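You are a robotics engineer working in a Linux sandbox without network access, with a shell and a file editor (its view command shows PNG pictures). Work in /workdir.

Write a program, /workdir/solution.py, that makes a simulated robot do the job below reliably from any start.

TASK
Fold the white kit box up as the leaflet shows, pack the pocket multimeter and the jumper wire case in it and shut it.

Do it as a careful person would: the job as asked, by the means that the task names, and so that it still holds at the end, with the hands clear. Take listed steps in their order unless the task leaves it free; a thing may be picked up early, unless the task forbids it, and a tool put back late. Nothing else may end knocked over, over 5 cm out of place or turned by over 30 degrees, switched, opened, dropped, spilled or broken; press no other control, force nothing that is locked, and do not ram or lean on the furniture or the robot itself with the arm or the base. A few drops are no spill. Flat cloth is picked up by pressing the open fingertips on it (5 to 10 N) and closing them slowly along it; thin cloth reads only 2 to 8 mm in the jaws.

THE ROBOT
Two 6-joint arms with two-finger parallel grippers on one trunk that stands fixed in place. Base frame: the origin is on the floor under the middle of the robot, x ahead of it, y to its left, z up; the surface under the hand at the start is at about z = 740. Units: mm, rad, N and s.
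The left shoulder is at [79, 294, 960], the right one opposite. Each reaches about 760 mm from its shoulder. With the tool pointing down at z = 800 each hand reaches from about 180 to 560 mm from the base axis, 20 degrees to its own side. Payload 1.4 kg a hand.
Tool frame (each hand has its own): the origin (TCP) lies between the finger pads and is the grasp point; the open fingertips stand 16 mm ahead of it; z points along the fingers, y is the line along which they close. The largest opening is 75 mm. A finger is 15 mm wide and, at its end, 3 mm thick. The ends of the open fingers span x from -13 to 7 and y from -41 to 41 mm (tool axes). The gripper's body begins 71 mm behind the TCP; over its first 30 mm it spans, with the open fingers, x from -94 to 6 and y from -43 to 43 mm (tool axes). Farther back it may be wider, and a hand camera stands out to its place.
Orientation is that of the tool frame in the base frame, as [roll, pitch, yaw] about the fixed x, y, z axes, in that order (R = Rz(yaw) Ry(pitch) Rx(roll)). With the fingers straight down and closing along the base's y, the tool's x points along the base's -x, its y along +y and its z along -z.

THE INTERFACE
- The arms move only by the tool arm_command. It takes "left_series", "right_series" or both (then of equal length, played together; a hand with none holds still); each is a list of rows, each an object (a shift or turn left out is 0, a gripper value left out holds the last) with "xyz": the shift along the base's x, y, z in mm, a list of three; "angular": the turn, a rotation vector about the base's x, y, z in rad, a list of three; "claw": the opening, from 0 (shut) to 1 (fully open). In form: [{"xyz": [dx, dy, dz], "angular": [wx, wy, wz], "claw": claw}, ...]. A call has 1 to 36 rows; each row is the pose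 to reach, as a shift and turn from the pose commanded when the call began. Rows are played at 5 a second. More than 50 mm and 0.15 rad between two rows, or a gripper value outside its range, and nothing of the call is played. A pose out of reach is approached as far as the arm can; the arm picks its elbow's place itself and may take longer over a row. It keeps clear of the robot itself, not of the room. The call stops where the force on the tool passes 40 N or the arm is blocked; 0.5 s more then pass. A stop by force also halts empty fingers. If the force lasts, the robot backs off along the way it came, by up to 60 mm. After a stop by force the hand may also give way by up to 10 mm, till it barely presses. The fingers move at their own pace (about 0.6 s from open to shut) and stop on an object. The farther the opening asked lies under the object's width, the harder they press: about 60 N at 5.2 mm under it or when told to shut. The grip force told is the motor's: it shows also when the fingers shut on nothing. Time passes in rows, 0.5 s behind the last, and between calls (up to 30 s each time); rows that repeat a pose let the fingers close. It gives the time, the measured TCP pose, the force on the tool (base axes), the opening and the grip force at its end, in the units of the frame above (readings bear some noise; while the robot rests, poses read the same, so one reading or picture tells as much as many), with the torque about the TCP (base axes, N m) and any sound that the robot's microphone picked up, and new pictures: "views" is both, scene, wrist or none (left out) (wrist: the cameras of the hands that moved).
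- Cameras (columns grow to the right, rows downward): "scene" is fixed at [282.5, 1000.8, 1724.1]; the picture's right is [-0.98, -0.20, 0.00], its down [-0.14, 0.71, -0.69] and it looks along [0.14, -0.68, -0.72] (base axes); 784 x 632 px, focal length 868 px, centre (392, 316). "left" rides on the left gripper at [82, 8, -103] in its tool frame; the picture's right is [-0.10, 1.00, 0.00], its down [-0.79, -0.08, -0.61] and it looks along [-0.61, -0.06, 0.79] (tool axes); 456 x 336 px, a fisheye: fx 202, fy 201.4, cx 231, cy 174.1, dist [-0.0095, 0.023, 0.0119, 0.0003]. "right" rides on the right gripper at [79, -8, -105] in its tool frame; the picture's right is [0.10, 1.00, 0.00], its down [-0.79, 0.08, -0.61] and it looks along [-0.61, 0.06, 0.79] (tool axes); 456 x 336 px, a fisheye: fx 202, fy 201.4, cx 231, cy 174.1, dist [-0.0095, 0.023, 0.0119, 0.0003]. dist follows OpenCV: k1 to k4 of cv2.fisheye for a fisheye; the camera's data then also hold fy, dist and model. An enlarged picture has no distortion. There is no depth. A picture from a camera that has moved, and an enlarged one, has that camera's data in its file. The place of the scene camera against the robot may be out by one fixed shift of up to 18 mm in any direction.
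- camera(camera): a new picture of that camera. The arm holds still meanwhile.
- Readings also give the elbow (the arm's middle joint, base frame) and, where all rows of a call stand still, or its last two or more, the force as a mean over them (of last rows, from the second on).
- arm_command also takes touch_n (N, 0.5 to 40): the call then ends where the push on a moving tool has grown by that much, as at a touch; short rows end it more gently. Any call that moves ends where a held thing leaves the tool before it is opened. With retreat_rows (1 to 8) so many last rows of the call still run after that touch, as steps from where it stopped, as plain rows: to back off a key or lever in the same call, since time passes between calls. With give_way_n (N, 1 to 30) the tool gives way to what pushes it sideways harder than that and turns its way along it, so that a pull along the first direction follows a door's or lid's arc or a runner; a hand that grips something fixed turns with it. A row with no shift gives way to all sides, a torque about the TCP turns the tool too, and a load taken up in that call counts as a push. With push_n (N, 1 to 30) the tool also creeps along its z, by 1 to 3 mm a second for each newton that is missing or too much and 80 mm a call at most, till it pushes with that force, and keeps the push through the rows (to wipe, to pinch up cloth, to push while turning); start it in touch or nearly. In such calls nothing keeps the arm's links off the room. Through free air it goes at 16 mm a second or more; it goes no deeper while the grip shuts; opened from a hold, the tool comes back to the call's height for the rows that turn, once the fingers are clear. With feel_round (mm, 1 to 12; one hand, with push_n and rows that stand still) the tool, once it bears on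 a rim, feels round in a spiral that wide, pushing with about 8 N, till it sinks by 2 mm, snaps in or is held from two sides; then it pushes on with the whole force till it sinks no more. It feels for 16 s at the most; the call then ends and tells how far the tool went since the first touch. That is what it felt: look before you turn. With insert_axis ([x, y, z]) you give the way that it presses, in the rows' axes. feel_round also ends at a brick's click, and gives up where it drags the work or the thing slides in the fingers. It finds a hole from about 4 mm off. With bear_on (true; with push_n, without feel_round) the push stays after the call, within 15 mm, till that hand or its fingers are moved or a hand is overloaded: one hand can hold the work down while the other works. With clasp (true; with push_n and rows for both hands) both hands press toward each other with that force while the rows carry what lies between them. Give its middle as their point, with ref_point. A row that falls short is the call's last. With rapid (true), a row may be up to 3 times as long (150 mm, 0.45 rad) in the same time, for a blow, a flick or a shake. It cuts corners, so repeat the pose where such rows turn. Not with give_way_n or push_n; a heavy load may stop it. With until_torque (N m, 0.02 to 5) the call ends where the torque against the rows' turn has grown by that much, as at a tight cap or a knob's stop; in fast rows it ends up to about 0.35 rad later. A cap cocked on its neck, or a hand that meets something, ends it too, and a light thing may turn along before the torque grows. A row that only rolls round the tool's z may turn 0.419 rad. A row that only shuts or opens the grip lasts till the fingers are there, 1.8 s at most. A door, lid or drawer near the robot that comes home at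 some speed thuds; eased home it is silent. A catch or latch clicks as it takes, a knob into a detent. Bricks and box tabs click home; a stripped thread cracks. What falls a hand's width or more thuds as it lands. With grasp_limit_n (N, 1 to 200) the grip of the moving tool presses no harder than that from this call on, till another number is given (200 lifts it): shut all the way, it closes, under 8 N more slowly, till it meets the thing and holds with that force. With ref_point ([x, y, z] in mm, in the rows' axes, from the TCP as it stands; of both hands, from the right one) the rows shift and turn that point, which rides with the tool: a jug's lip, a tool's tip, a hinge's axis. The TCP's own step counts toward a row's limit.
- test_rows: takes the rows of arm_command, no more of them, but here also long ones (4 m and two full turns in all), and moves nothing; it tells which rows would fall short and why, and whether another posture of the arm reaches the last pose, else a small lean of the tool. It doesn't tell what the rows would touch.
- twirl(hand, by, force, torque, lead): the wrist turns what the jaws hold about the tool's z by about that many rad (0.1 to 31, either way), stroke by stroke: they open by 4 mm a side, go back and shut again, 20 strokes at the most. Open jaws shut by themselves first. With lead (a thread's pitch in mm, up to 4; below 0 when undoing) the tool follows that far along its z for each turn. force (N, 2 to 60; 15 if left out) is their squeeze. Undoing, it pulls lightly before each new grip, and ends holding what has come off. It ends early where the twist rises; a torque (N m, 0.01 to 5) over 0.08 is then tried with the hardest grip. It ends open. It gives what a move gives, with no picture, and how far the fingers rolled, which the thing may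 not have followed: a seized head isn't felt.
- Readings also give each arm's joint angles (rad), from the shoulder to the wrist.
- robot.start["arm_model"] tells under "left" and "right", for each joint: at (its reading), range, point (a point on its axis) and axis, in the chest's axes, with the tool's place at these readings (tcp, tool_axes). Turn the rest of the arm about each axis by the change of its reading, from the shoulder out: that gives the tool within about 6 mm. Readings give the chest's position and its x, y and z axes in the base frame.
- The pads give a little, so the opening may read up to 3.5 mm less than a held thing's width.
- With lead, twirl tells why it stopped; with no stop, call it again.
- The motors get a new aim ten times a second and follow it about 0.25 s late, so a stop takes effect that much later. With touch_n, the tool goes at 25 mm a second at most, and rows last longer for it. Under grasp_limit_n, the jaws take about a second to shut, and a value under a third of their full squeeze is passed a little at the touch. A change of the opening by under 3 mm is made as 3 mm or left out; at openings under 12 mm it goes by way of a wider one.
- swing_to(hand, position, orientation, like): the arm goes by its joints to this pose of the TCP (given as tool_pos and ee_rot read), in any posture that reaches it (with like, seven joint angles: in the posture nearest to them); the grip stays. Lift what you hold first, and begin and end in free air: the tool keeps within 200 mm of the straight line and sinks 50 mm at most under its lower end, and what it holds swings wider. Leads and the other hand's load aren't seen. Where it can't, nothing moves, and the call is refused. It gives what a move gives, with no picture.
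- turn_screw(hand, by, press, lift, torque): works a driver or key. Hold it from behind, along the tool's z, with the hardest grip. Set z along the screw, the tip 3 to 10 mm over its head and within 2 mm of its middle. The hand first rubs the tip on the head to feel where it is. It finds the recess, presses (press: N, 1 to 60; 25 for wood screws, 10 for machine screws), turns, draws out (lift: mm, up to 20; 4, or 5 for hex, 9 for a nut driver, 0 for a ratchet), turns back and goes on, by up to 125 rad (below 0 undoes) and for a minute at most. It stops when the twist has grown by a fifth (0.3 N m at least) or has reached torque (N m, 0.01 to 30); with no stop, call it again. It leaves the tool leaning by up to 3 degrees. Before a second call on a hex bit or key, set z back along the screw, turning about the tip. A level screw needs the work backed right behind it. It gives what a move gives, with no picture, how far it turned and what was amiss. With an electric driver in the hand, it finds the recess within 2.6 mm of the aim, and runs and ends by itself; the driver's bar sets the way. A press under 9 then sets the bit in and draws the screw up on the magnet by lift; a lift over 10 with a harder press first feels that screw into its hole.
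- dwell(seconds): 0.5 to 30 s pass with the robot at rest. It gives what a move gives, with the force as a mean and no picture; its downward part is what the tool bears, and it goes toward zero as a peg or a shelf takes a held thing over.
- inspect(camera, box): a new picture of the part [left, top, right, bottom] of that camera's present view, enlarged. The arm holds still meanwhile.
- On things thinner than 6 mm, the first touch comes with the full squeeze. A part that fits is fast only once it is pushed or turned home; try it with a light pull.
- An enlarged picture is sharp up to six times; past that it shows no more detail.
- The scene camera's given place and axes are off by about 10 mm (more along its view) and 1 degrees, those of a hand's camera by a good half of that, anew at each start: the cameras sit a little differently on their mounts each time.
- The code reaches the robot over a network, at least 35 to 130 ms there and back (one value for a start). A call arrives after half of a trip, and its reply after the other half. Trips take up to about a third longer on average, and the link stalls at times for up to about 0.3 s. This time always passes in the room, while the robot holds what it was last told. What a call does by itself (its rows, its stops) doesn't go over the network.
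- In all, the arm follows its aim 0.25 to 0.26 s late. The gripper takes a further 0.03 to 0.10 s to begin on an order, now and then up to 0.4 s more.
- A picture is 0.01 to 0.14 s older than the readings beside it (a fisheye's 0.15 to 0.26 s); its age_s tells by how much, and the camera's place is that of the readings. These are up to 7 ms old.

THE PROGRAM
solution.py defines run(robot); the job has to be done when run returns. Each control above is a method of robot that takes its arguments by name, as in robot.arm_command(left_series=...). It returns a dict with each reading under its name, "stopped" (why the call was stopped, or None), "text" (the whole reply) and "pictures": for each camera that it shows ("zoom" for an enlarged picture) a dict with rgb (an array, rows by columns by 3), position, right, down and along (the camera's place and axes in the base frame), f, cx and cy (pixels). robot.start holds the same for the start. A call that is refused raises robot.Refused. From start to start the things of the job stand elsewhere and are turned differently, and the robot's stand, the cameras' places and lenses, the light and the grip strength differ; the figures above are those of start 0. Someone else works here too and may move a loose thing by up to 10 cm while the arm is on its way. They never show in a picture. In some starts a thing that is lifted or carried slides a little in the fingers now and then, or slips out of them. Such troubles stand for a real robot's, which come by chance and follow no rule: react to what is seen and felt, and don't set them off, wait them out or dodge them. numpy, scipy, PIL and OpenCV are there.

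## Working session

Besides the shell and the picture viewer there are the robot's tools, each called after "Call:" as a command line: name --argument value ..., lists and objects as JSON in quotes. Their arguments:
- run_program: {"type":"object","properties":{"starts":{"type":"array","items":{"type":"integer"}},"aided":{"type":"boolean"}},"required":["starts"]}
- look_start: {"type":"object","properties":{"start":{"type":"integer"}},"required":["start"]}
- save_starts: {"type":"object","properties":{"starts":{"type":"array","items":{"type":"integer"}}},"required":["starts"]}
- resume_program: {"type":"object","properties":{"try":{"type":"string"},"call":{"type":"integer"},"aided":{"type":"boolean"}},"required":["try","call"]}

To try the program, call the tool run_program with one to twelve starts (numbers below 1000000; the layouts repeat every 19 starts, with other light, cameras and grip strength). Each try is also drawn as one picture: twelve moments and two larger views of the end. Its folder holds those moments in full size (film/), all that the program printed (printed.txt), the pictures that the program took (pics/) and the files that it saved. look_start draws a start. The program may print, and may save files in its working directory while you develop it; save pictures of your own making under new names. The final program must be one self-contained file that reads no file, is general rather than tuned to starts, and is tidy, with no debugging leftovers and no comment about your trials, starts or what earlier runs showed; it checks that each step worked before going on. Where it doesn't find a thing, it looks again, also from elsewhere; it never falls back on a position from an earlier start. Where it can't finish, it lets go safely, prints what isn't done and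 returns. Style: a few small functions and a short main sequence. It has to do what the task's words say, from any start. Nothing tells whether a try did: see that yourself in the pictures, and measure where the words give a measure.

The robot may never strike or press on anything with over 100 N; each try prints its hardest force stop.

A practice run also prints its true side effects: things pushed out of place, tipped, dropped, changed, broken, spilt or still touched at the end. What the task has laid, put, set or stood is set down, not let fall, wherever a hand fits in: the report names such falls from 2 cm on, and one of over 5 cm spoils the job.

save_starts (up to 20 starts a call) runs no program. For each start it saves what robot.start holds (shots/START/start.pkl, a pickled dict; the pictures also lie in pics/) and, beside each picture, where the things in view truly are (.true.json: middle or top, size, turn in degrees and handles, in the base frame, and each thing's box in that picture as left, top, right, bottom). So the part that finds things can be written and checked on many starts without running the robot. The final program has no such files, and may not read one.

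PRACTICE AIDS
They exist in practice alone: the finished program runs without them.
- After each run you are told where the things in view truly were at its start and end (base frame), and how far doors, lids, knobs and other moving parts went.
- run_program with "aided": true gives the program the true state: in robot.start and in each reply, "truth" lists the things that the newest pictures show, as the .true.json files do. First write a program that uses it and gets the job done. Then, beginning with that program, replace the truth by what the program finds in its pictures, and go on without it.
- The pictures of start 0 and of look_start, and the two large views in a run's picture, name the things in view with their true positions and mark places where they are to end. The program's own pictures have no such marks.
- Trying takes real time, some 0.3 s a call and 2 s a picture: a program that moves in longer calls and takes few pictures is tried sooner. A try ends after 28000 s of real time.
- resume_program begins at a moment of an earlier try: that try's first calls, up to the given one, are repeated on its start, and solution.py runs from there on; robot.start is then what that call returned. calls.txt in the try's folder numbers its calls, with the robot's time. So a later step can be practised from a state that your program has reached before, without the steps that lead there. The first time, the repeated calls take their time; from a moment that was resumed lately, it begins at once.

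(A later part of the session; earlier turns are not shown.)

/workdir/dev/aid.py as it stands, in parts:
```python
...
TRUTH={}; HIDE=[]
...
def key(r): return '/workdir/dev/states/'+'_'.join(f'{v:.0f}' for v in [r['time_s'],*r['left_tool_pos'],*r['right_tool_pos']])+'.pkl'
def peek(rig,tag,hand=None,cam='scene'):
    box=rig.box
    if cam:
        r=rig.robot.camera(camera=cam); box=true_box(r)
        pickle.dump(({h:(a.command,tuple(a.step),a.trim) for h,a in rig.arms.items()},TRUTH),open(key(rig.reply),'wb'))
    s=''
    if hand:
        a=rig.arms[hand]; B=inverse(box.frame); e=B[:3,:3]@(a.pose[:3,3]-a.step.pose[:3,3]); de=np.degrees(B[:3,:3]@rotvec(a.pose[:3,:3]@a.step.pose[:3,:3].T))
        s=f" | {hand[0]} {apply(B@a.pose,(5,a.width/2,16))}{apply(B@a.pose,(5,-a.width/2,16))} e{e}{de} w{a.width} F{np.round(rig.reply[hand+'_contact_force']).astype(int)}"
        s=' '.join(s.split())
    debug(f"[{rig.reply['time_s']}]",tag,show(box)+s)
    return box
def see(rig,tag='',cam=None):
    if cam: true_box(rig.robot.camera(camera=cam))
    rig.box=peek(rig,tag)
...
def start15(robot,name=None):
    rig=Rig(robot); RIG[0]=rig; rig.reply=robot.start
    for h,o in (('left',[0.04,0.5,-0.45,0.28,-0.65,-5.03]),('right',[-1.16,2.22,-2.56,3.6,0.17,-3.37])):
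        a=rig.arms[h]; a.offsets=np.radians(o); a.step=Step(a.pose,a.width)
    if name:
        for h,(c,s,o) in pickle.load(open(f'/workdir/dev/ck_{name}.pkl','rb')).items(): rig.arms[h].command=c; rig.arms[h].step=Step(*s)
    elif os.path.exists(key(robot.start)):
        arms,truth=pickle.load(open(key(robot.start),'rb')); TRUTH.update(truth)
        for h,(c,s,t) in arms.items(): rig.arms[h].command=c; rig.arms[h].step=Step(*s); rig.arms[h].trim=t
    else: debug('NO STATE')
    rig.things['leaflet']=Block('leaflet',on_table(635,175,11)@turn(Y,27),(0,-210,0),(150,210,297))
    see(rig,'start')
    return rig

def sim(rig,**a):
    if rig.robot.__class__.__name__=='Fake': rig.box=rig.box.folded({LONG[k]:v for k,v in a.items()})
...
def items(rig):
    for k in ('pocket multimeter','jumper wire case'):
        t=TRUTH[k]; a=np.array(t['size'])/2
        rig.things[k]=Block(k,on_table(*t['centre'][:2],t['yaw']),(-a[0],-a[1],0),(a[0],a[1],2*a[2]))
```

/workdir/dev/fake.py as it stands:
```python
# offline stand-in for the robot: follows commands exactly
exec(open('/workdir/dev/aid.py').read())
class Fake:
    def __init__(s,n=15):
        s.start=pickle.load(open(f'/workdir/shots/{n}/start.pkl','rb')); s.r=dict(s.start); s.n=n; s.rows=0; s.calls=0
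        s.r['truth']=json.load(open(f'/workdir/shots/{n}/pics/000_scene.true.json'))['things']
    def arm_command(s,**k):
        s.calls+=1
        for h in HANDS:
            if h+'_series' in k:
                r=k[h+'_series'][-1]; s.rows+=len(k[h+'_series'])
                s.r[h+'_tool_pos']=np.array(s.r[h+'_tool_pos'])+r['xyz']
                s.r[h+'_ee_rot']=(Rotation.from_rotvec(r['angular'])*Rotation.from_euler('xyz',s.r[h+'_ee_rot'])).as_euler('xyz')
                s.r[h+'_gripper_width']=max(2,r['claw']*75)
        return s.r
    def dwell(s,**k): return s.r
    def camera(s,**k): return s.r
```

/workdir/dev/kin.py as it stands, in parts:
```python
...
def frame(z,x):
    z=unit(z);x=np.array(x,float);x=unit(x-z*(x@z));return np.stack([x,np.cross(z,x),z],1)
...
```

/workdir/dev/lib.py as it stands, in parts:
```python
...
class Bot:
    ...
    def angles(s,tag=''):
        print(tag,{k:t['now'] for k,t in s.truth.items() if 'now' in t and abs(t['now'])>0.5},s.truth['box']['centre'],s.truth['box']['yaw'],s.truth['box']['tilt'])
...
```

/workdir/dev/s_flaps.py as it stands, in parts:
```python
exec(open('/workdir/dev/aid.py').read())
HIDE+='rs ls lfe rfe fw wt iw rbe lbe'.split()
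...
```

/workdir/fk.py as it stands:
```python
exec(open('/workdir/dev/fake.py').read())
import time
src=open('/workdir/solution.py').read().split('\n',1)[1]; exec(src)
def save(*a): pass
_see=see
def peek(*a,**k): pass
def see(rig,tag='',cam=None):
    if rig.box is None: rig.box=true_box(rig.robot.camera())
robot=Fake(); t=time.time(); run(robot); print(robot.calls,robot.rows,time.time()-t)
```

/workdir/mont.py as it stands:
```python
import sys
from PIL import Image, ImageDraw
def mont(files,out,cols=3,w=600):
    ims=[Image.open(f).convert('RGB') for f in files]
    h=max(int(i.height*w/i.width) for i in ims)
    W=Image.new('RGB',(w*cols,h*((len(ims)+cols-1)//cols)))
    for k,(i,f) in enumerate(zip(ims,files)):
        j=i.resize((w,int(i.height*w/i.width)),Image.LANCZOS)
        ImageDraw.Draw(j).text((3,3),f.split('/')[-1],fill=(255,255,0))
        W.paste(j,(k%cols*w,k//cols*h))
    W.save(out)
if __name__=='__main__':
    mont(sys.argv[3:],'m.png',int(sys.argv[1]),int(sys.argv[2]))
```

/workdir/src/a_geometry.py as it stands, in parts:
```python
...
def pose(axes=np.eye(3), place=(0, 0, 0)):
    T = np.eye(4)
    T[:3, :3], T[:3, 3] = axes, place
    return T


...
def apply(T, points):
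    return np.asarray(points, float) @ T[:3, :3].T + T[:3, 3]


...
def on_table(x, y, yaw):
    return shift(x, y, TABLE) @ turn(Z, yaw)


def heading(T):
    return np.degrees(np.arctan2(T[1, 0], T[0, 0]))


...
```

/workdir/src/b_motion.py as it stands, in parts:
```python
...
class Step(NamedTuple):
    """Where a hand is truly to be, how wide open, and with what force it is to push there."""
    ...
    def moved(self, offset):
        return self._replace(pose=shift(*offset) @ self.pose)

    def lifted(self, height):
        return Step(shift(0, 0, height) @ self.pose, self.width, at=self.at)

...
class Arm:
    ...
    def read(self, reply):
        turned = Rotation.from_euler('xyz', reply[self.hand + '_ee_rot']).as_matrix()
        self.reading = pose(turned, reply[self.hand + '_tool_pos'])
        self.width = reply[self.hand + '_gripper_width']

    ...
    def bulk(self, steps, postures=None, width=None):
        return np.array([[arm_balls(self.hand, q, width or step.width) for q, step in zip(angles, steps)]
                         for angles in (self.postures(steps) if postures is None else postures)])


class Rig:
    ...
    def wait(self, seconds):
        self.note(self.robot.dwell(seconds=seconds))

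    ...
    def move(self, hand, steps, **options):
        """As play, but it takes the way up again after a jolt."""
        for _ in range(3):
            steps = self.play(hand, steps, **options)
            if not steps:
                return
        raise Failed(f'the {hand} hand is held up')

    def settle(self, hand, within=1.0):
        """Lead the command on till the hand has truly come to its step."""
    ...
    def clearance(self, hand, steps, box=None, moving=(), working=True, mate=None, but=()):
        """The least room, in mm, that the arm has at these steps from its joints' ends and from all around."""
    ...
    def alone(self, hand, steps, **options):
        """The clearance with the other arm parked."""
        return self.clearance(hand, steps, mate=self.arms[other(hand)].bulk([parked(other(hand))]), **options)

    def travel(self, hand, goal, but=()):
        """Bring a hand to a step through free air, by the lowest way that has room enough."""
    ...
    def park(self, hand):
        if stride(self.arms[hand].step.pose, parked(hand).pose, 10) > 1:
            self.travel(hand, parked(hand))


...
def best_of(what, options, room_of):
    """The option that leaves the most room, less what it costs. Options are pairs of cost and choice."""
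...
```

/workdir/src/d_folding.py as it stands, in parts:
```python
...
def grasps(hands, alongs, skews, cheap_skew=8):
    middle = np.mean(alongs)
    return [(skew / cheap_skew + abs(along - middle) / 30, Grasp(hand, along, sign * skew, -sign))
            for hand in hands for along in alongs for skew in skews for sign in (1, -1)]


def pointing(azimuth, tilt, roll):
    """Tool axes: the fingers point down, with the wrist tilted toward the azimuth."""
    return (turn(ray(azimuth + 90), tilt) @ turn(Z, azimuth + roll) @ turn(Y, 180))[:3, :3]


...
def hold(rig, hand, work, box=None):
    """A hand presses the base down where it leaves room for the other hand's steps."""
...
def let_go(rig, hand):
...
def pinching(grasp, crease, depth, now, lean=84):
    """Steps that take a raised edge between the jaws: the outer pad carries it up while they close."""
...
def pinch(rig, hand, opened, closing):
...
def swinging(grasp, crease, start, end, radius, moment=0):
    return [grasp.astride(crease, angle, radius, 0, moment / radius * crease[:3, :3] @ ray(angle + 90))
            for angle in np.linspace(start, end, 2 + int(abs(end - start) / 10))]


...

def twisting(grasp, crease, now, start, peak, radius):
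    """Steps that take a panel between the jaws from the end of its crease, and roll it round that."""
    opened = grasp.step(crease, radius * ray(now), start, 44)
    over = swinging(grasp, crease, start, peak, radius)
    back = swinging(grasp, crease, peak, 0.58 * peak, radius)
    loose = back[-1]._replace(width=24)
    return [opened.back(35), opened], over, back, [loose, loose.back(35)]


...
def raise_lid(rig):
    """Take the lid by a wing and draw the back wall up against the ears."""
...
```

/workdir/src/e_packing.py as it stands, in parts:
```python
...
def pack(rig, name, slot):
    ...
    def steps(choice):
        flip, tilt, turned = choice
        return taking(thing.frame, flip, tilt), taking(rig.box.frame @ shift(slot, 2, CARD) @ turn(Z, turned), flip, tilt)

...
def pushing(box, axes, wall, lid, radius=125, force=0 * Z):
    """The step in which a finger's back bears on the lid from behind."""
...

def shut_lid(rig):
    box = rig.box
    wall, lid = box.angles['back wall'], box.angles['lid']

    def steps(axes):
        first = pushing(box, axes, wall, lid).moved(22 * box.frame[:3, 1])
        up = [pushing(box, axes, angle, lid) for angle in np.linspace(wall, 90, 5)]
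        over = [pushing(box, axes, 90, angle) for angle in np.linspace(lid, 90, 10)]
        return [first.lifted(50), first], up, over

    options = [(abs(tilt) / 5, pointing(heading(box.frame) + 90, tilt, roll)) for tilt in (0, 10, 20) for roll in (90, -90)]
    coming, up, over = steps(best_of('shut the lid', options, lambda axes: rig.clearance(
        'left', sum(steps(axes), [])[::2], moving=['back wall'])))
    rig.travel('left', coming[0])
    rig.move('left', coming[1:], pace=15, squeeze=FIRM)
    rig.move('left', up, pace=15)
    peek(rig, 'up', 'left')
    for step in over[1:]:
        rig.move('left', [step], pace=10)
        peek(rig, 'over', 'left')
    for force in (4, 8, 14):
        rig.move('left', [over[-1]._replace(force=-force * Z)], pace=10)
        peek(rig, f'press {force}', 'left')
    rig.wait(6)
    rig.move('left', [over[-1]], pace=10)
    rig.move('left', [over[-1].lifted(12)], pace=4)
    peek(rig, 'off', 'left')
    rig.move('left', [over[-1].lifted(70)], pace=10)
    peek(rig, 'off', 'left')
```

```bash
cd /workdir; ls dev/states | tail -22 | tr '\n' ' '; python - <<'E'
import pickle,glob
for f in sorted(glob.glob('/workdir/dev/states/12[01]*')):
    a,t=pickle.load(open(f,'rb')); print(f[-40:],[(t[k]['centre'],t[k]['yaw'],t[k]['tilt']) for k in ('pocket multimeter','jumper wire case','base')])
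E
python mont.py 2 600 runs/072_start15/film/06_1218s.png runs/072_start15/film/07_1222s.png
```

```text
1228_401_24_834_309_-456_1047.pkl 1230_401_21_815_309_-456_1047.pkl 1231_401_21_814_309_-456_1047.pkl 1232_401_21_814_309_-456_1047.pkl 1233_401_21_812_309_-456_1047.pkl 1233_401_22_812_308_-456_1047.pkl 1243_401_20_817_308_-456_1047.pkl 1245_402_19_873_308_-456_1047.pkl 794_495_98_832_309_-459_1045.pkl 846_485_284_806_309_-459_1046.pkl 873_495_283_779_348_111_763.pkl 879_464_284_771_346_111_763.pkl 881_460_283_773_346_111_763.pkl 882_460_283_773_346_111_763.pkl 892_441_282_760_346_111_763.pkl 896_478_283_832_346_111_763.pkl 962_302_268_812_346_111_763.pkl 979_304_280_782_346_111_763.pkl 984_332_280_772_347_111_763.pkl 986_335_280_770_347_111_763.pkl 989_337_280_769_347_111_763.pkl 999_349_282_759_347_111_763.pkl /states/1201_300_463_1046_353_75_771.pkl [([443.0, 68.0, 754.0], 1.0, 0), ([360.0, 54.0, 752.0], -179.0, 0), ([402.0, 62.0, 741.0], 0.0, 0)]
ates/1210_299_463_1046_309_-456_1047.pkl [([443.0, 68.0, 754.0], 1.0, 0), ([360.0, 54.0, 752.0], -179.0, 0), ([402.0, 62.0, 741.0], 0.0, 0)]
tates/1218_399_155_932_309_-456_1047.pkl [([443.0, 67.0, 754.0], 1.0, 0), ([360.0, 53.0, 752.0], -179.0, 0), ([401.0, 61.0, 741.0], 0.0, 0)]
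```

```bash
cd /workdir; awk '$2>1148.9 && $2<1149.4' runs/072_start15/calls.txt; rm dev/states/1233_401_22_812_308_-456_1047.pkl; python - <<'E'
p='dev/aid.py'; s=open(p).read()
s=s.replace("""    elif os.path.exists(key(robot.start)):
        arms,truth=pickle.load(open(key(robot.start),'rb')); TRUTH.update(truth)""","""    elif near:=[f for f in sorted(glob.glob('/workdir/dev/states/*.pkl'),key=os.path.getmtime) if np.abs(nums(f)-nums(key(robot.start))).max()<2.5]:
        arms,truth=pickle.load(open(near[-1],'rb')); TRUTH.update(truth)""")
s=s.replace("def peek(","def nums(f): return np.array(os.path.basename(f)[:-4].split('_'),float)\ndef peek(")
open(p,'w').write(s)
E
sed -i 's/shift(slot, 2, CARD)/shift(slot, 12, CARD)/' src/e_packing.py
python - <<'E'
p='/workdir/src/e_packing.py'; s=open(p).read()
s=s.replace("""    for step in over[1:]:
        rig.move('left', [step], pace=10)
        peek(rig, 'over', 'left')
""","""    rig.move('left', over[1:-1], pace=10)
    peek(rig, 'over', 'left')
    rig.move('left', over[-1:], pace=10)
    peek(rig, 'over', 'left')
""")
open(p,'w').write(s)
E
cat > solution.py <<'E'
exec(open('/workdir/dev/aid.py').read())
HIDE+='rs ls lfe rfe fw wt iw rbe lbe'.split()
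def run(robot):
    rig=start15(robot); items(rig)
    pack(rig,'pocket multimeter',42); pack(rig,'jumper wire case',-42)
    rig.park('right'); see(rig,'packed')
    shut_lid(rig)
E
```

```text
569 1149.2 s arm_command
570 1149.3 s camera
```

Call:
resume_program --try "072_start15" --call 569 --aided true

```text
start 15: the program ran to its end; ended at 1238 s after 55 calls; force stops 0; side effects: kit box lid is still touched; picture: runs/074_start15/film.png
truly, at the start (base frame, mm): white kit box middle [408.0, 105.0, 741.0], turned 5.0 degrees; pocket multimeter middle [339.0, -268.0, 751.0], turned -165.0 degrees; white kit box inside top [408.0, 107.0, 743.0], turned 5.0 degrees; jumper wire case middle [467.0, -211.0, 749.0], turned 131.0 degrees; white kit box inner wall middle [421.0, -53.0, 741.0], turned to 0.0 degrees (shut 90.0, open 0.0); white kit box wall top middle [419.0, -26.0, 741.0], turned to -0.0 degrees (shut 90.0, open 0.0); white kit box left front ear middle [297.0, -12.0, 741.0], turned to -0.0 degrees (shut 90.0, open 0.0); white kit box lid flap middle [383.0, 405.0, 741.0], turned to 0.0 degrees (shut 90.0, open 0.0); white kit box front wall middle [417.0, 0.0, 741.0], turned to -0.0 degrees (shut 90.0, open 0.0); white kit box left lid wing middle [281.0, 304.0, 741.0], turned to 0.0 degrees (shut 90.0, open 0.0); white kit box lid middle [391.0, 310.0, 741.0], turned to 0.0 degrees (shut 90.0, open 0.0); white kit box right front ear middle [537.0, 8.0, 741.0], turned to -0.0 degrees (shut 90.0, open 0.0); white kit box left back ear middle [280.0, 200.0, 741.0], turned to 0.0 degrees (shut 90.0, open 0.0); white kit box left side middle [288.0, 95.0, 741.0], turned to 0.0 degrees (shut 90.0, open 0.0); white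 kit box right lid wing middle [501.0, 322.0, 741.0], turned to 0.0 degrees (shut 90.0, open 0.0); white kit box back wall middle [399.0, 210.0, 741.0], turned to -0.0 degrees (shut 90.0, open 0.0)
truly, at the end (base frame, mm): white kit box middle [401.0, 61.0, 741.0], turned 0.0 degrees; white kit box inside top [401.0, 63.0, 743.0], turned 0.0 degrees; white kit box lid flap middle [402.0, 7.0, 839.0], turned to 102.1 degrees (shut 90.0, open 0.0); white kit box lid middle [401.0, 79.0, 823.0], turned to 69.1 degrees (shut 90.0, open 0.0); white kit box wall top middle [402.0, -17.0, 789.0], turned to 77.6 degrees (shut 90.0, open 0.0); white kit box inner wall middle [402.0, -13.0, 767.0], turned to 101.3 degrees (shut 90.0, open 0.0); white kit box front wall middle [402.0, -20.0, 765.0], turned to 89.5 degrees (shut 90.0, open 0.0); white kit box right lid wing middle [491.0, 69.0, 808.0], turned to 96.7 degrees (shut 90.0, open 0.0); white kit box left lid wing middle [310.0, 68.0, 808.0], turned to 93.2 degrees (shut 90.0, open 0.0); white kit box right side middle [498.0, 62.0, 765.0], turned to 89.5 degrees (shut 90.0, open 0.0); white kit box left side middle [305.0, 61.0, 765.0], turned to 89.5 degrees (shut 90.0, open 0.0); white kit box back wall middle [401.0, 145.0, 765.0], turned to 84.0 degrees (shut 90.0, open 0.0); white kit box right back ear middle [471.0, 140.0, 765.0], turned to 89.1 degrees (shut 90.0, open 0.0); white kit box left back ear middle [331.0, 139.0, 765.0], turned to 89.1 degrees (shut 90.0, open 0.0); leaflet middle [732.0, 170.0, 873.0], turned -79.0 degrees
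truly, parts that move: white kit box inner wall turns from 90 (shut) to 0 (open) degrees: 0 at the start, 0 to 101.3 on the way, 101.3 at the end; white kit box wall top turns from 90 (shut) to 0 (open) degrees: -0 at the start, -0 to 77.7 on the way, 77.6 at the end; white kit box left front ear turns from 90 (shut) to 0 (open) degrees: -0 at the start, -0 to -0 on the way, -0 at the end; white kit box lid flap turns from 90 (shut) to 0 (open) degrees: 0 at the start, 0 to 103.6 on the way, 102.1 at the end; white kit box front wall turns from 90 (shut) to 0 (open) degrees: -0 at the start, -0 to 89.6 on the way, 89.5 at the end; white kit box left lid wing turns from 90 (shut) to 0 (open) degrees: 0 at the start, 0 to 94.2 on the way, 93.2 at the end; white kit box lid turns from 90 (shut) to 0 (open) degrees: 0 at the start, -0.7 to 92.4 on the way, 69.1 at the end; white kit box right front ear turns from 90 (shut) to 0 (open) degrees: -0 at the start, -0 to -0 on the way, -0 at the end
[1149.2] start 401,62,0.4 bw=23 rlw=97 llw=93 lfp=102
plan pack the pocket multimeter 1 30 0 19.6 right side
held 53.8 [-1.4, 0.0, 1.5]
[1175.1] over 401,62,0.4 bw=23 rlw=97 llw=93 lfp=102| r [13.2 5.8 18.5][67. 5.9 18.2] e[-1.6 -0.5 -1.1][-0.2 0.3 0.2] w53.8 F[ 2 1 -2]
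[1177.2] down 401,62,0.4 bw=23 rlw=97 llw=93 lfp=102| r [12.3 5.8 9.1][66.1 5.7 9.1] e[-2.6 -0.5 3.6][-0.3 0. 0. ] w53.8 F[-5 -4 2]
plan pack the jumper wire case -1 0 180 13.9 joints
held 49.3 [-2.2, 0.2, -0.6]
[1197.2] over 401,62,0.4 bw=23 rlw=97 llw=93 lfp=102| r [-67.2 6.9 18.5][-17.9 6.8 18.6] e[-0.4 1.3 -0.4][ 0.1 -0.1 0. ] w49.3 F[-2 -3 0]
[1199.0] down 402,62,0.5 bw=23 rlw=97 llw=93 lfp=102| r [-67.9 6.8 7.8][-18.6 6.7 7.8] e[-0.9 1.2 2.8][0.1 0. 0. ] w49.3 F[1 2 7]
[1207.9] packed 402,62,0.5 bw=23 rlw=97 llw=93 lfp=102
plan shut the lid z[0.0, 0.0, -1.0] x[-1.0, -0.01, -0.0] 36.3 joints
[1216.4] up 401,61,0.3 bw=80 l=10 rlw=97 llw=93 lfp=102| l [ -8.3 96. 175.9][ -8.3 96. 175.9] e[-1.8 4.3 1. ][0.6 0.5 0.1] w0.0 F[-2 2 0]
[1221.9] over 401,61,0.3 bw=90 l=76 rlw=97 llw=93 lfp=102| l [ -5.9 -34.8 78.1][ -5.9 -34.8 78.1] e[-0. 2.8 6.1][ 0.3 0.3 -0. ] w0.0 F[0 1 1]
[1223.1] over 401,61,0.3 bw=90 l=86 rlw=97 llw=93 lfp=102| l [ -6.3 -38.7 56.3][ -6.3 -38.7 56.3] e[-0.4 4.1 6.2][0.3 0.4 0.1] w0.0 F[0 1 1]
[1224.2] press 4 401,61,0.3 bw=90 l=91 rlw=97 llw=93 lfp=102| l [ -6.3 -38.7 45.5][ -6.3 -38.7 45.5] e[-0.5 4. -4.6][ 0.6 0.1 -0. ] w0.0 F[0 0 2]
[1225.3] press 8 401,61,0.3 bw=90 l=92 rlw=97 llw=93 lfp=102| l [ -6.2 -38.6 43. ][ -6.2 -38.6 43. ] e[-0.4 4.1 -7.1][ 0.9 0.1 -0. ] w0.0 F[1 0 8]
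[1226.5] press 14 401,61,0.3 bw=90 l=92 rlw=97 llw=93 lfp=102| l [ -6.5 -38.3 41.8][ -6.5 -38.3 41.8] e[-0.6 4.3 -8.3][ 1. 0.2 -0. ] w0.0 F[ 2 -1 14]
[1236.2] off 401,61,0.2 bw=90 l=87 rlw=97 llw=93 lfp=102| l [ -5.4 -39.6 57.5][ -5.4 -39.6 57.5] e[ 0.2 3.2 -4.6][ 0.6 0.2 -0. ] w0.0 F[0 0 0]
[1238.0] off 401,61,0.3 bw=84 l=69 rlw=97 llw=93 lfp=102| l [ -5.4 -40.2 115. ][ -5.4 -40.2 115. ] e[ 0.3 2.5 -5.2][ 0.6 0.1 -0. ] w0.0 F[ 4 -3 0]
```

```bash
cd /workdir; awk '$2>1054.2 && $2<1054.7' runs/071_start15/calls.txt; python - <<'E'
p='/workdir/src/d_folding.py'; s=open(p).read()
s=s.replace('''def twisting(''','''def bend_flap(rig, peak=129):
    """Crease the flap so that it rests short of square, to spring against the front wall and hold the lid shut."""
    crease, now = rig.box.crease('lid flap'), rig.box.angles['lid flap']

    def steps(grasp):
        opened, closing, radius = pinching(grasp, crease, 38.3, now)
        back = swinging(grasp, crease, peak, 0.62 * peak, radius)
        loose = back[-1]._replace(width=30)
        return opened, closing, swinging(grasp, crease, 85, peak, radius), back, [loose, loose.back(50)]

    opened, closing, over, back, leaving = steps(best_of('bend the flap', grasps(['left'], (-30, 0, 30), (0, 15, 25)), lambda g: rig.alone(
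        'left', sum(steps(g), [])[::2], moving=['lid flap'])))
    hold(rig, 'right', opened + over)
    pinch(rig, 'left', opened, closing)
    rig.move('left', over, pace=20)
    rig.settle('left', 3)
    rig.wait(7)
    peek(rig, 'peak', 'left', 'left')
    rig.arms['left'].trim *= 0
    rig.move('left', back, pace=20)
    rig.move('left', leaving[:1], rest=2)
    rig.move('left', leaving[1:], pace=20)


def twisting(''')
open(p,'w').write(s)
p='/workdir/src/e_packing.py'; s=open(p).read()
s=s[:s.index('def shut_lid')]
s+='''def horns(box, depth=8):
    """Ways for the shut fingers to lie over the front wall's inner edge, as a ramp for the flap."""
    options = []
    for tilt, roll, x in itertools.product((30, 35), (90, -90), (0, -25, 25)):
        axes = pointing(heading(box.frame) - 90, tilt, roll)
        under = np.array([-1.5, -np.sign(axes[2, 1]) * (3.2 + depth * 0.22), 16 - depth])
        options.append((tilt - 30 + abs(x) / 8, Step(pose(axes, apply(box.frame, (x, -73.9, 51.5)) - axes @ under), 0)))
    return options


def shut_lid(rig):
    box = rig.box
    wall, lid = box.angles['back wall'], box.angles['lid']
    ahead = -box.frame[:3, 1]

    def steps(choice):
        roll, lean = choice

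        def at(wall, lid):
            share = np.clip((wall + lid - 100) / 50, 0, 1)
            return pushing(box, pointing(heading(box.frame) + 90, lean * share, roll), wall, lid, 125 - 20 * share)

        first = at(wall, lid).moved(-22 * ahead)
        up = [at(angle, lid) for angle in np.linspace(wall, 90, 5)]
        return [first.lifted(50), first], up + [at(90, angle) for angle in np.linspace(lid, 68, 8)], [at(90, 78), at(90, 90)]

    def room(choice):
        coming, over, down = steps(choice[0])
        mate = rig.arms['right'].bulk([choice[1], choice[1].back(40)])
        return min(rig.clearance('left', (coming + over)[::2] + down, moving=['back wall'], mate=mate),
                   rig.alone('right', [choice[1], choice[1].back(40)]))

    options = [(cost + abs(lean - 25) / 3, ((roll, lean), horn)) for cost, horn in horns(box) for lean in (25, 35) for roll in (90, -90)]
    choice, horn = best_of('shut the lid', options, room)
    coming, over, down = steps(choice)
    rig.travel('right', horn.moved(30 * Z - 6 * ahead))
    rig.move('right', [horn.moved(-6 * ahead)], pace=8, squeeze=FIRM)
    rig.settle('right')
    rig.move('right', [horn._replace(force=-2 * Z)], pace=3)
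    peek(rig, 'horn', 'right')
    rig.travel('left', coming[0])
    rig.move('left', coming[1:], pace=15, squeeze=FIRM)
    rig.move('left', over, pace=12)
    peek(rig, 'over', 'left')
    for force in (2, 5, 8, 12):
        rig.move('left', [down[0]._replace(force=force * (ahead / 4 - Z))], pace=8, rest=2)
        peek(rig, f'press {force}', 'left')
    peek(rig, 'horn', 'right')
    rig.move('left', [down[1]._replace(force=8 * (ahead / 3 - Z))], pace=8)
    rig.move('right', [horn.back(40)], pace=5)
    peek(rig, 'out', 'left')
    rig.park('right')
    rig.move('left', [down[1]._replace(force=12 * (ahead / 3 - Z))], pace=8)
    rig.wait(6)
    peek(rig, 'pressed', 'left')
    rig.move('left', [down[1]], pace=10)
    rig.move('left', [down[1].lifted(12)], pace=4)
    peek(rig, 'off', 'left')
    rig.move('left', [down[1].lifted(90)], pace=10)
    rig.park('left')
    peek(rig, 'off', 'left')
    rig.wait(20)
    peek(rig, 'later', 'left')
'''
open(p,'w').write(s)
E
cat > solution.py <<'E'
exec(open('/workdir/dev/aid.py').read())
HIDE+='rs ls lfe rfe fw wt iw rbe lbe'.split()
def run(robot):
    rig=start15(robot); sim(rig,rs=89,ls=89,rfe=90,rbe=88,lfe=90,lbe=88,fw=90,iw=90,wt=90,rlw=95,llw=95,lfp=27)
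    if robot.__class__.__name__=='Fake': rig.box=Box(on_table(402,62,0),rig.box.angles)
    bend_flap(rig); see(rig,'flap','left'); sim(rig,lfp=76)
    raise_lid(rig); see(rig,'raised'); sim(rig,bw=23,l=0)
    rig.park('left'); let_go(rig,'right'); rig.park('right'); see(rig,'parked'); items(rig)
    pack(rig,'pocket multimeter',42); pack(rig,'jumper wire case',-42)
    rig.park('right'); see(rig,'packed')
    shut_lid(rig)
E
python fk.py
```

```text
518 1054.5 s arm_command
519 1054.5 s camera
520 1054.6 s camera
NO STATE
plan bend the flap left 0 0 -1 40.1 right lid wing
plan hold the box z[0.0, 0.71, -0.71] x[-1.0, 0.0, -0.0] 43.9 base
plan raise the lid left lid wing left -60 -38 1 14.9 joints
plan hold the box z[0.0, 0.57, -0.82] x[-0.82, -0.47, -0.33] 6.7 wall top
plan pack the pocket multimeter 1 30 0 19.0 right side
held 2 [-0.8, 0.7, 0.1]
plan pack the jumper wire case -1 -15 180 23.2 left side
held 2 [-0.8, 0.7, 0.1]
plan shut the lid -90 25 z[0.0, 0.5, -0.87] x[-1.0, 0.0, -0.0] 29.8 wall top
76 643 2.7000186443328857
```

```bash
cd /workdir && ls && cat solution.py && cat dev/aid.py && wc -l src/*.py
```

```text
all_scene.png
at.sh
dev
fk.py
geo.py
go.sh
last.sh
m.png
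m2.png
mont.py
pics
rect.png
rect.py
rectall.py
runs
shots
solution.py
src
start0
exec(open('/workdir/dev/aid.py').read())
HIDE+='rs ls lfe rfe fw wt iw rbe lbe'.split()
def run(robot):
    rig=start15(robot); sim(rig,rs=89,ls=89,rfe=90,rbe=88,lfe=90,lbe=88,fw=90,iw=90,wt=90,rlw=95,llw=95,lfp=27)
    if robot.__class__.__name__=='Fake': rig.box=Box(on_table(402,62,0),rig.box.angles)
    bend_flap(rig); see(rig,'flap','left'); sim(rig,lfp=76)
    raise_lid(rig); see(rig,'raised'); sim(rig,bw=23,l=0)
    rig.park('left'); let_go(rig,'right'); rig.park('right'); see(rig,'parked'); items(rig)
    pack(rig,'pocket multimeter',42); pack(rig,'jumper wire case',-42)
    rig.park('right'); see(rig,'packed')
    shut_lid(rig)
# development harness: builds the namespace from src/*.py, with truth-based beliefs
import glob,pickle,os,json
for f in sorted(glob.glob('/workdir/src/*.py')): exec(compile(open(f).read(),f,'exec'))
np.set_printoptions(suppress=True,precision=1,linewidth=200)
RIG=[None]; QUIET=(' ',)
def fmt(a):
    if isinstance(a,(float,np.floating)): return round(float(a),1)
    if isinstance(a,tuple): return tuple(fmt(x) for x in a)
    if isinstance(a,dict): return {k:fmt(v) for k,v in a.items()}
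    return a
def debug(*a):
    if not str(a[0]).startswith(QUIET): print(*[fmt(x) for x in a],flush=True)
def describe(o):
    if isinstance(o,np.ndarray) and o.shape==(3,3): o=Step(pose(o),0)
    if isinstance(o,Step): return f"z{np.round(o.pose[:3,2],2).tolist()} x{np.round(o.pose[:3,0],2).tolist()}"
    if isinstance(o,tuple): return ' '.join(str(describe(x)) for x in o)
    return fmt(o)
TRUTH={}; HIDE=[]
def true_box(reply):
    for t in reply.get('truth') or []: TRUTH[t['name'].replace('white kit box','').strip() or 'base']=t
    new={t['name'].replace('white kit box','').strip() or 'base':t for t in reply.get('truth') or []}
    ang={k:t['now'] for k,t in TRUTH.items() if 'now' in t}
    b=TRUTH['base']; x0=np.r_[b['centre'][:2],b['yaw']]
    flat=Box(pose(),ang)
    loc=[];tgt=[]
    for k,t in new.items():
        if 'pivot' in t:
            a=flat.crease(k); loc.append((a[:3,3],a[:3,2])); tgt.append(t['pivot'])
    def res(x):
        B=on_table(*x); out=[x[:2]-x0[:2],[(x[2]-x0[2])*.7]]
        for (p,a),t in zip(loc,tgt): out.append(np.cross(apply(B,p)-t,B[:3,:3]@a))
        return np.concatenate(out)
    x=least_squares(res,x0).x
    return Box(on_table(*x),ang)
SHORT=lambda k:''.join(w[0] for w in k.split())+('' if k!='lid flap' else 'p')
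def show(box): return f"{box.frame[0,3]:.0f},{box.frame[1,3]:.0f},{heading(box.frame):.1f} "+(f"z{TRUTH['base']['centre'][2]} t{TRUTH['base']['tilt']} " if TRUTH['base']['centre'][2]>742 else '')+' '.join(f'{SHORT(k)}={v:.0f}' for k,v in box.angles.items() if abs(v)>1 and SHORT(k) not in HIDE)
def key(r): return '/workdir/dev/states/'+'_'.join(f'{v:.0f}' for v in [r['time_s'],*r['left_tool_pos'],*r['right_tool_pos']])+'.pkl'
def nums(f): return np.array(os.path.basename(f)[:-4].split('_'),float)
def peek(rig,tag,hand=None,cam='scene'):
    box=rig.box
    if cam:
        r=rig.robot.camera(camera=cam); box=true_box(r)
        pickle.dump(({h:(a.command,tuple(a.step),a.trim) for h,a in rig.arms.items()},TRUTH),open(key(rig.reply),'wb'))
    s=''
    if hand:
        a=rig.arms[hand]; B=inverse(box.frame); e=B[:3,:3]@(a.pose[:3,3]-a.step.pose[:3,3]); de=np.degrees(B[:3,:3]@rotvec(a.pose[:3,:3]@a.step.pose[:3,:3].T))
        s=f" | {hand[0]} {apply(B@a.pose,(5,a.width/2,16))}{apply(B@a.pose,(5,-a.width/2,16))} e{e}{de} w{a.width} F{np.round(rig.reply[hand+'_contact_force']).astype(int)}"
        s=' '.join(s.split())
    debug(f"[{rig.reply['time_s']}]",tag,show(box)+s)
    return box
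def see(rig,tag='',cam=None):
    if cam: true_box(rig.robot.camera(camera=cam))
    rig.box=peek(rig,tag)
def save(rig,name):
    pickle.dump({h:(a.command,tuple(a.step),a.offsets) for h,a in rig.arms.items()},open(f'/workdir/dev/ck_{name}.pkl','wb'))
    rig.robot.dwell(seconds=.5); debug('CHECKPOINT',name)
def start15(robot,name=None):
    rig=Rig(robot); RIG[0]=rig; rig.reply=robot.start
    for h,o in (('left',[0.04,0.5,-0.45,0.28,-0.65,-5.03]),('right',[-1.16,2.22,-2.56,3.6,0.17,-3.37])):
        a=rig.arms[h]; a.offsets=np.radians(o); a.step=Step(a.pose,a.width)
    if name:
        for h,(c,s,o) in pickle.load(open(f'/workdir/dev/ck_{name}.pkl','rb')).items(): rig.arms[h].command=c; rig.arms[h].step=Step(*s)
    elif near:=[f for f in sorted(glob.glob('/workdir/dev/states/*.pkl'),key=os.path.getmtime) if np.abs(nums(f)-nums(key(robot.start))).max()<2.5]:
        arms,truth=pickle.load(open(near[-1],'rb')); TRUTH.update(truth)
        for h,(c,s,t) in arms.items(): rig.arms[h].command=c; rig.arms[h].step=Step(*s); rig.arms[h].trim=t
    else: debug('NO STATE')
    rig.things['leaflet']=Block('leaflet',on_table(635,175,11)@turn(Y,27),(0,-210,0),(150,210,297))
    see(rig,'start')
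    return rig

def sim(rig,**a):
    if rig.robot.__class__.__name__=='Fake': rig.box=rig.box.folded({LONG[k]:v for k,v in a.items()})
LONG={SHORT(k):k for k in PANELS}

def items(rig):
    for k in ('pocket multimeter','jumper wire case'):
        t=TRUTH[k]; a=np.array(t['size'])/2
        rig.things[k]=Block(k,on_table(*t['centre'][:2],t['yaw']),(-a[0],-a[1],0),(a[0],a[1],2*a[2]))
  249 src/a_geometry.py
  229 src/b_motion.py
  462 src/d_folding.py
  116 src/e_packing.py
 1056 total
```

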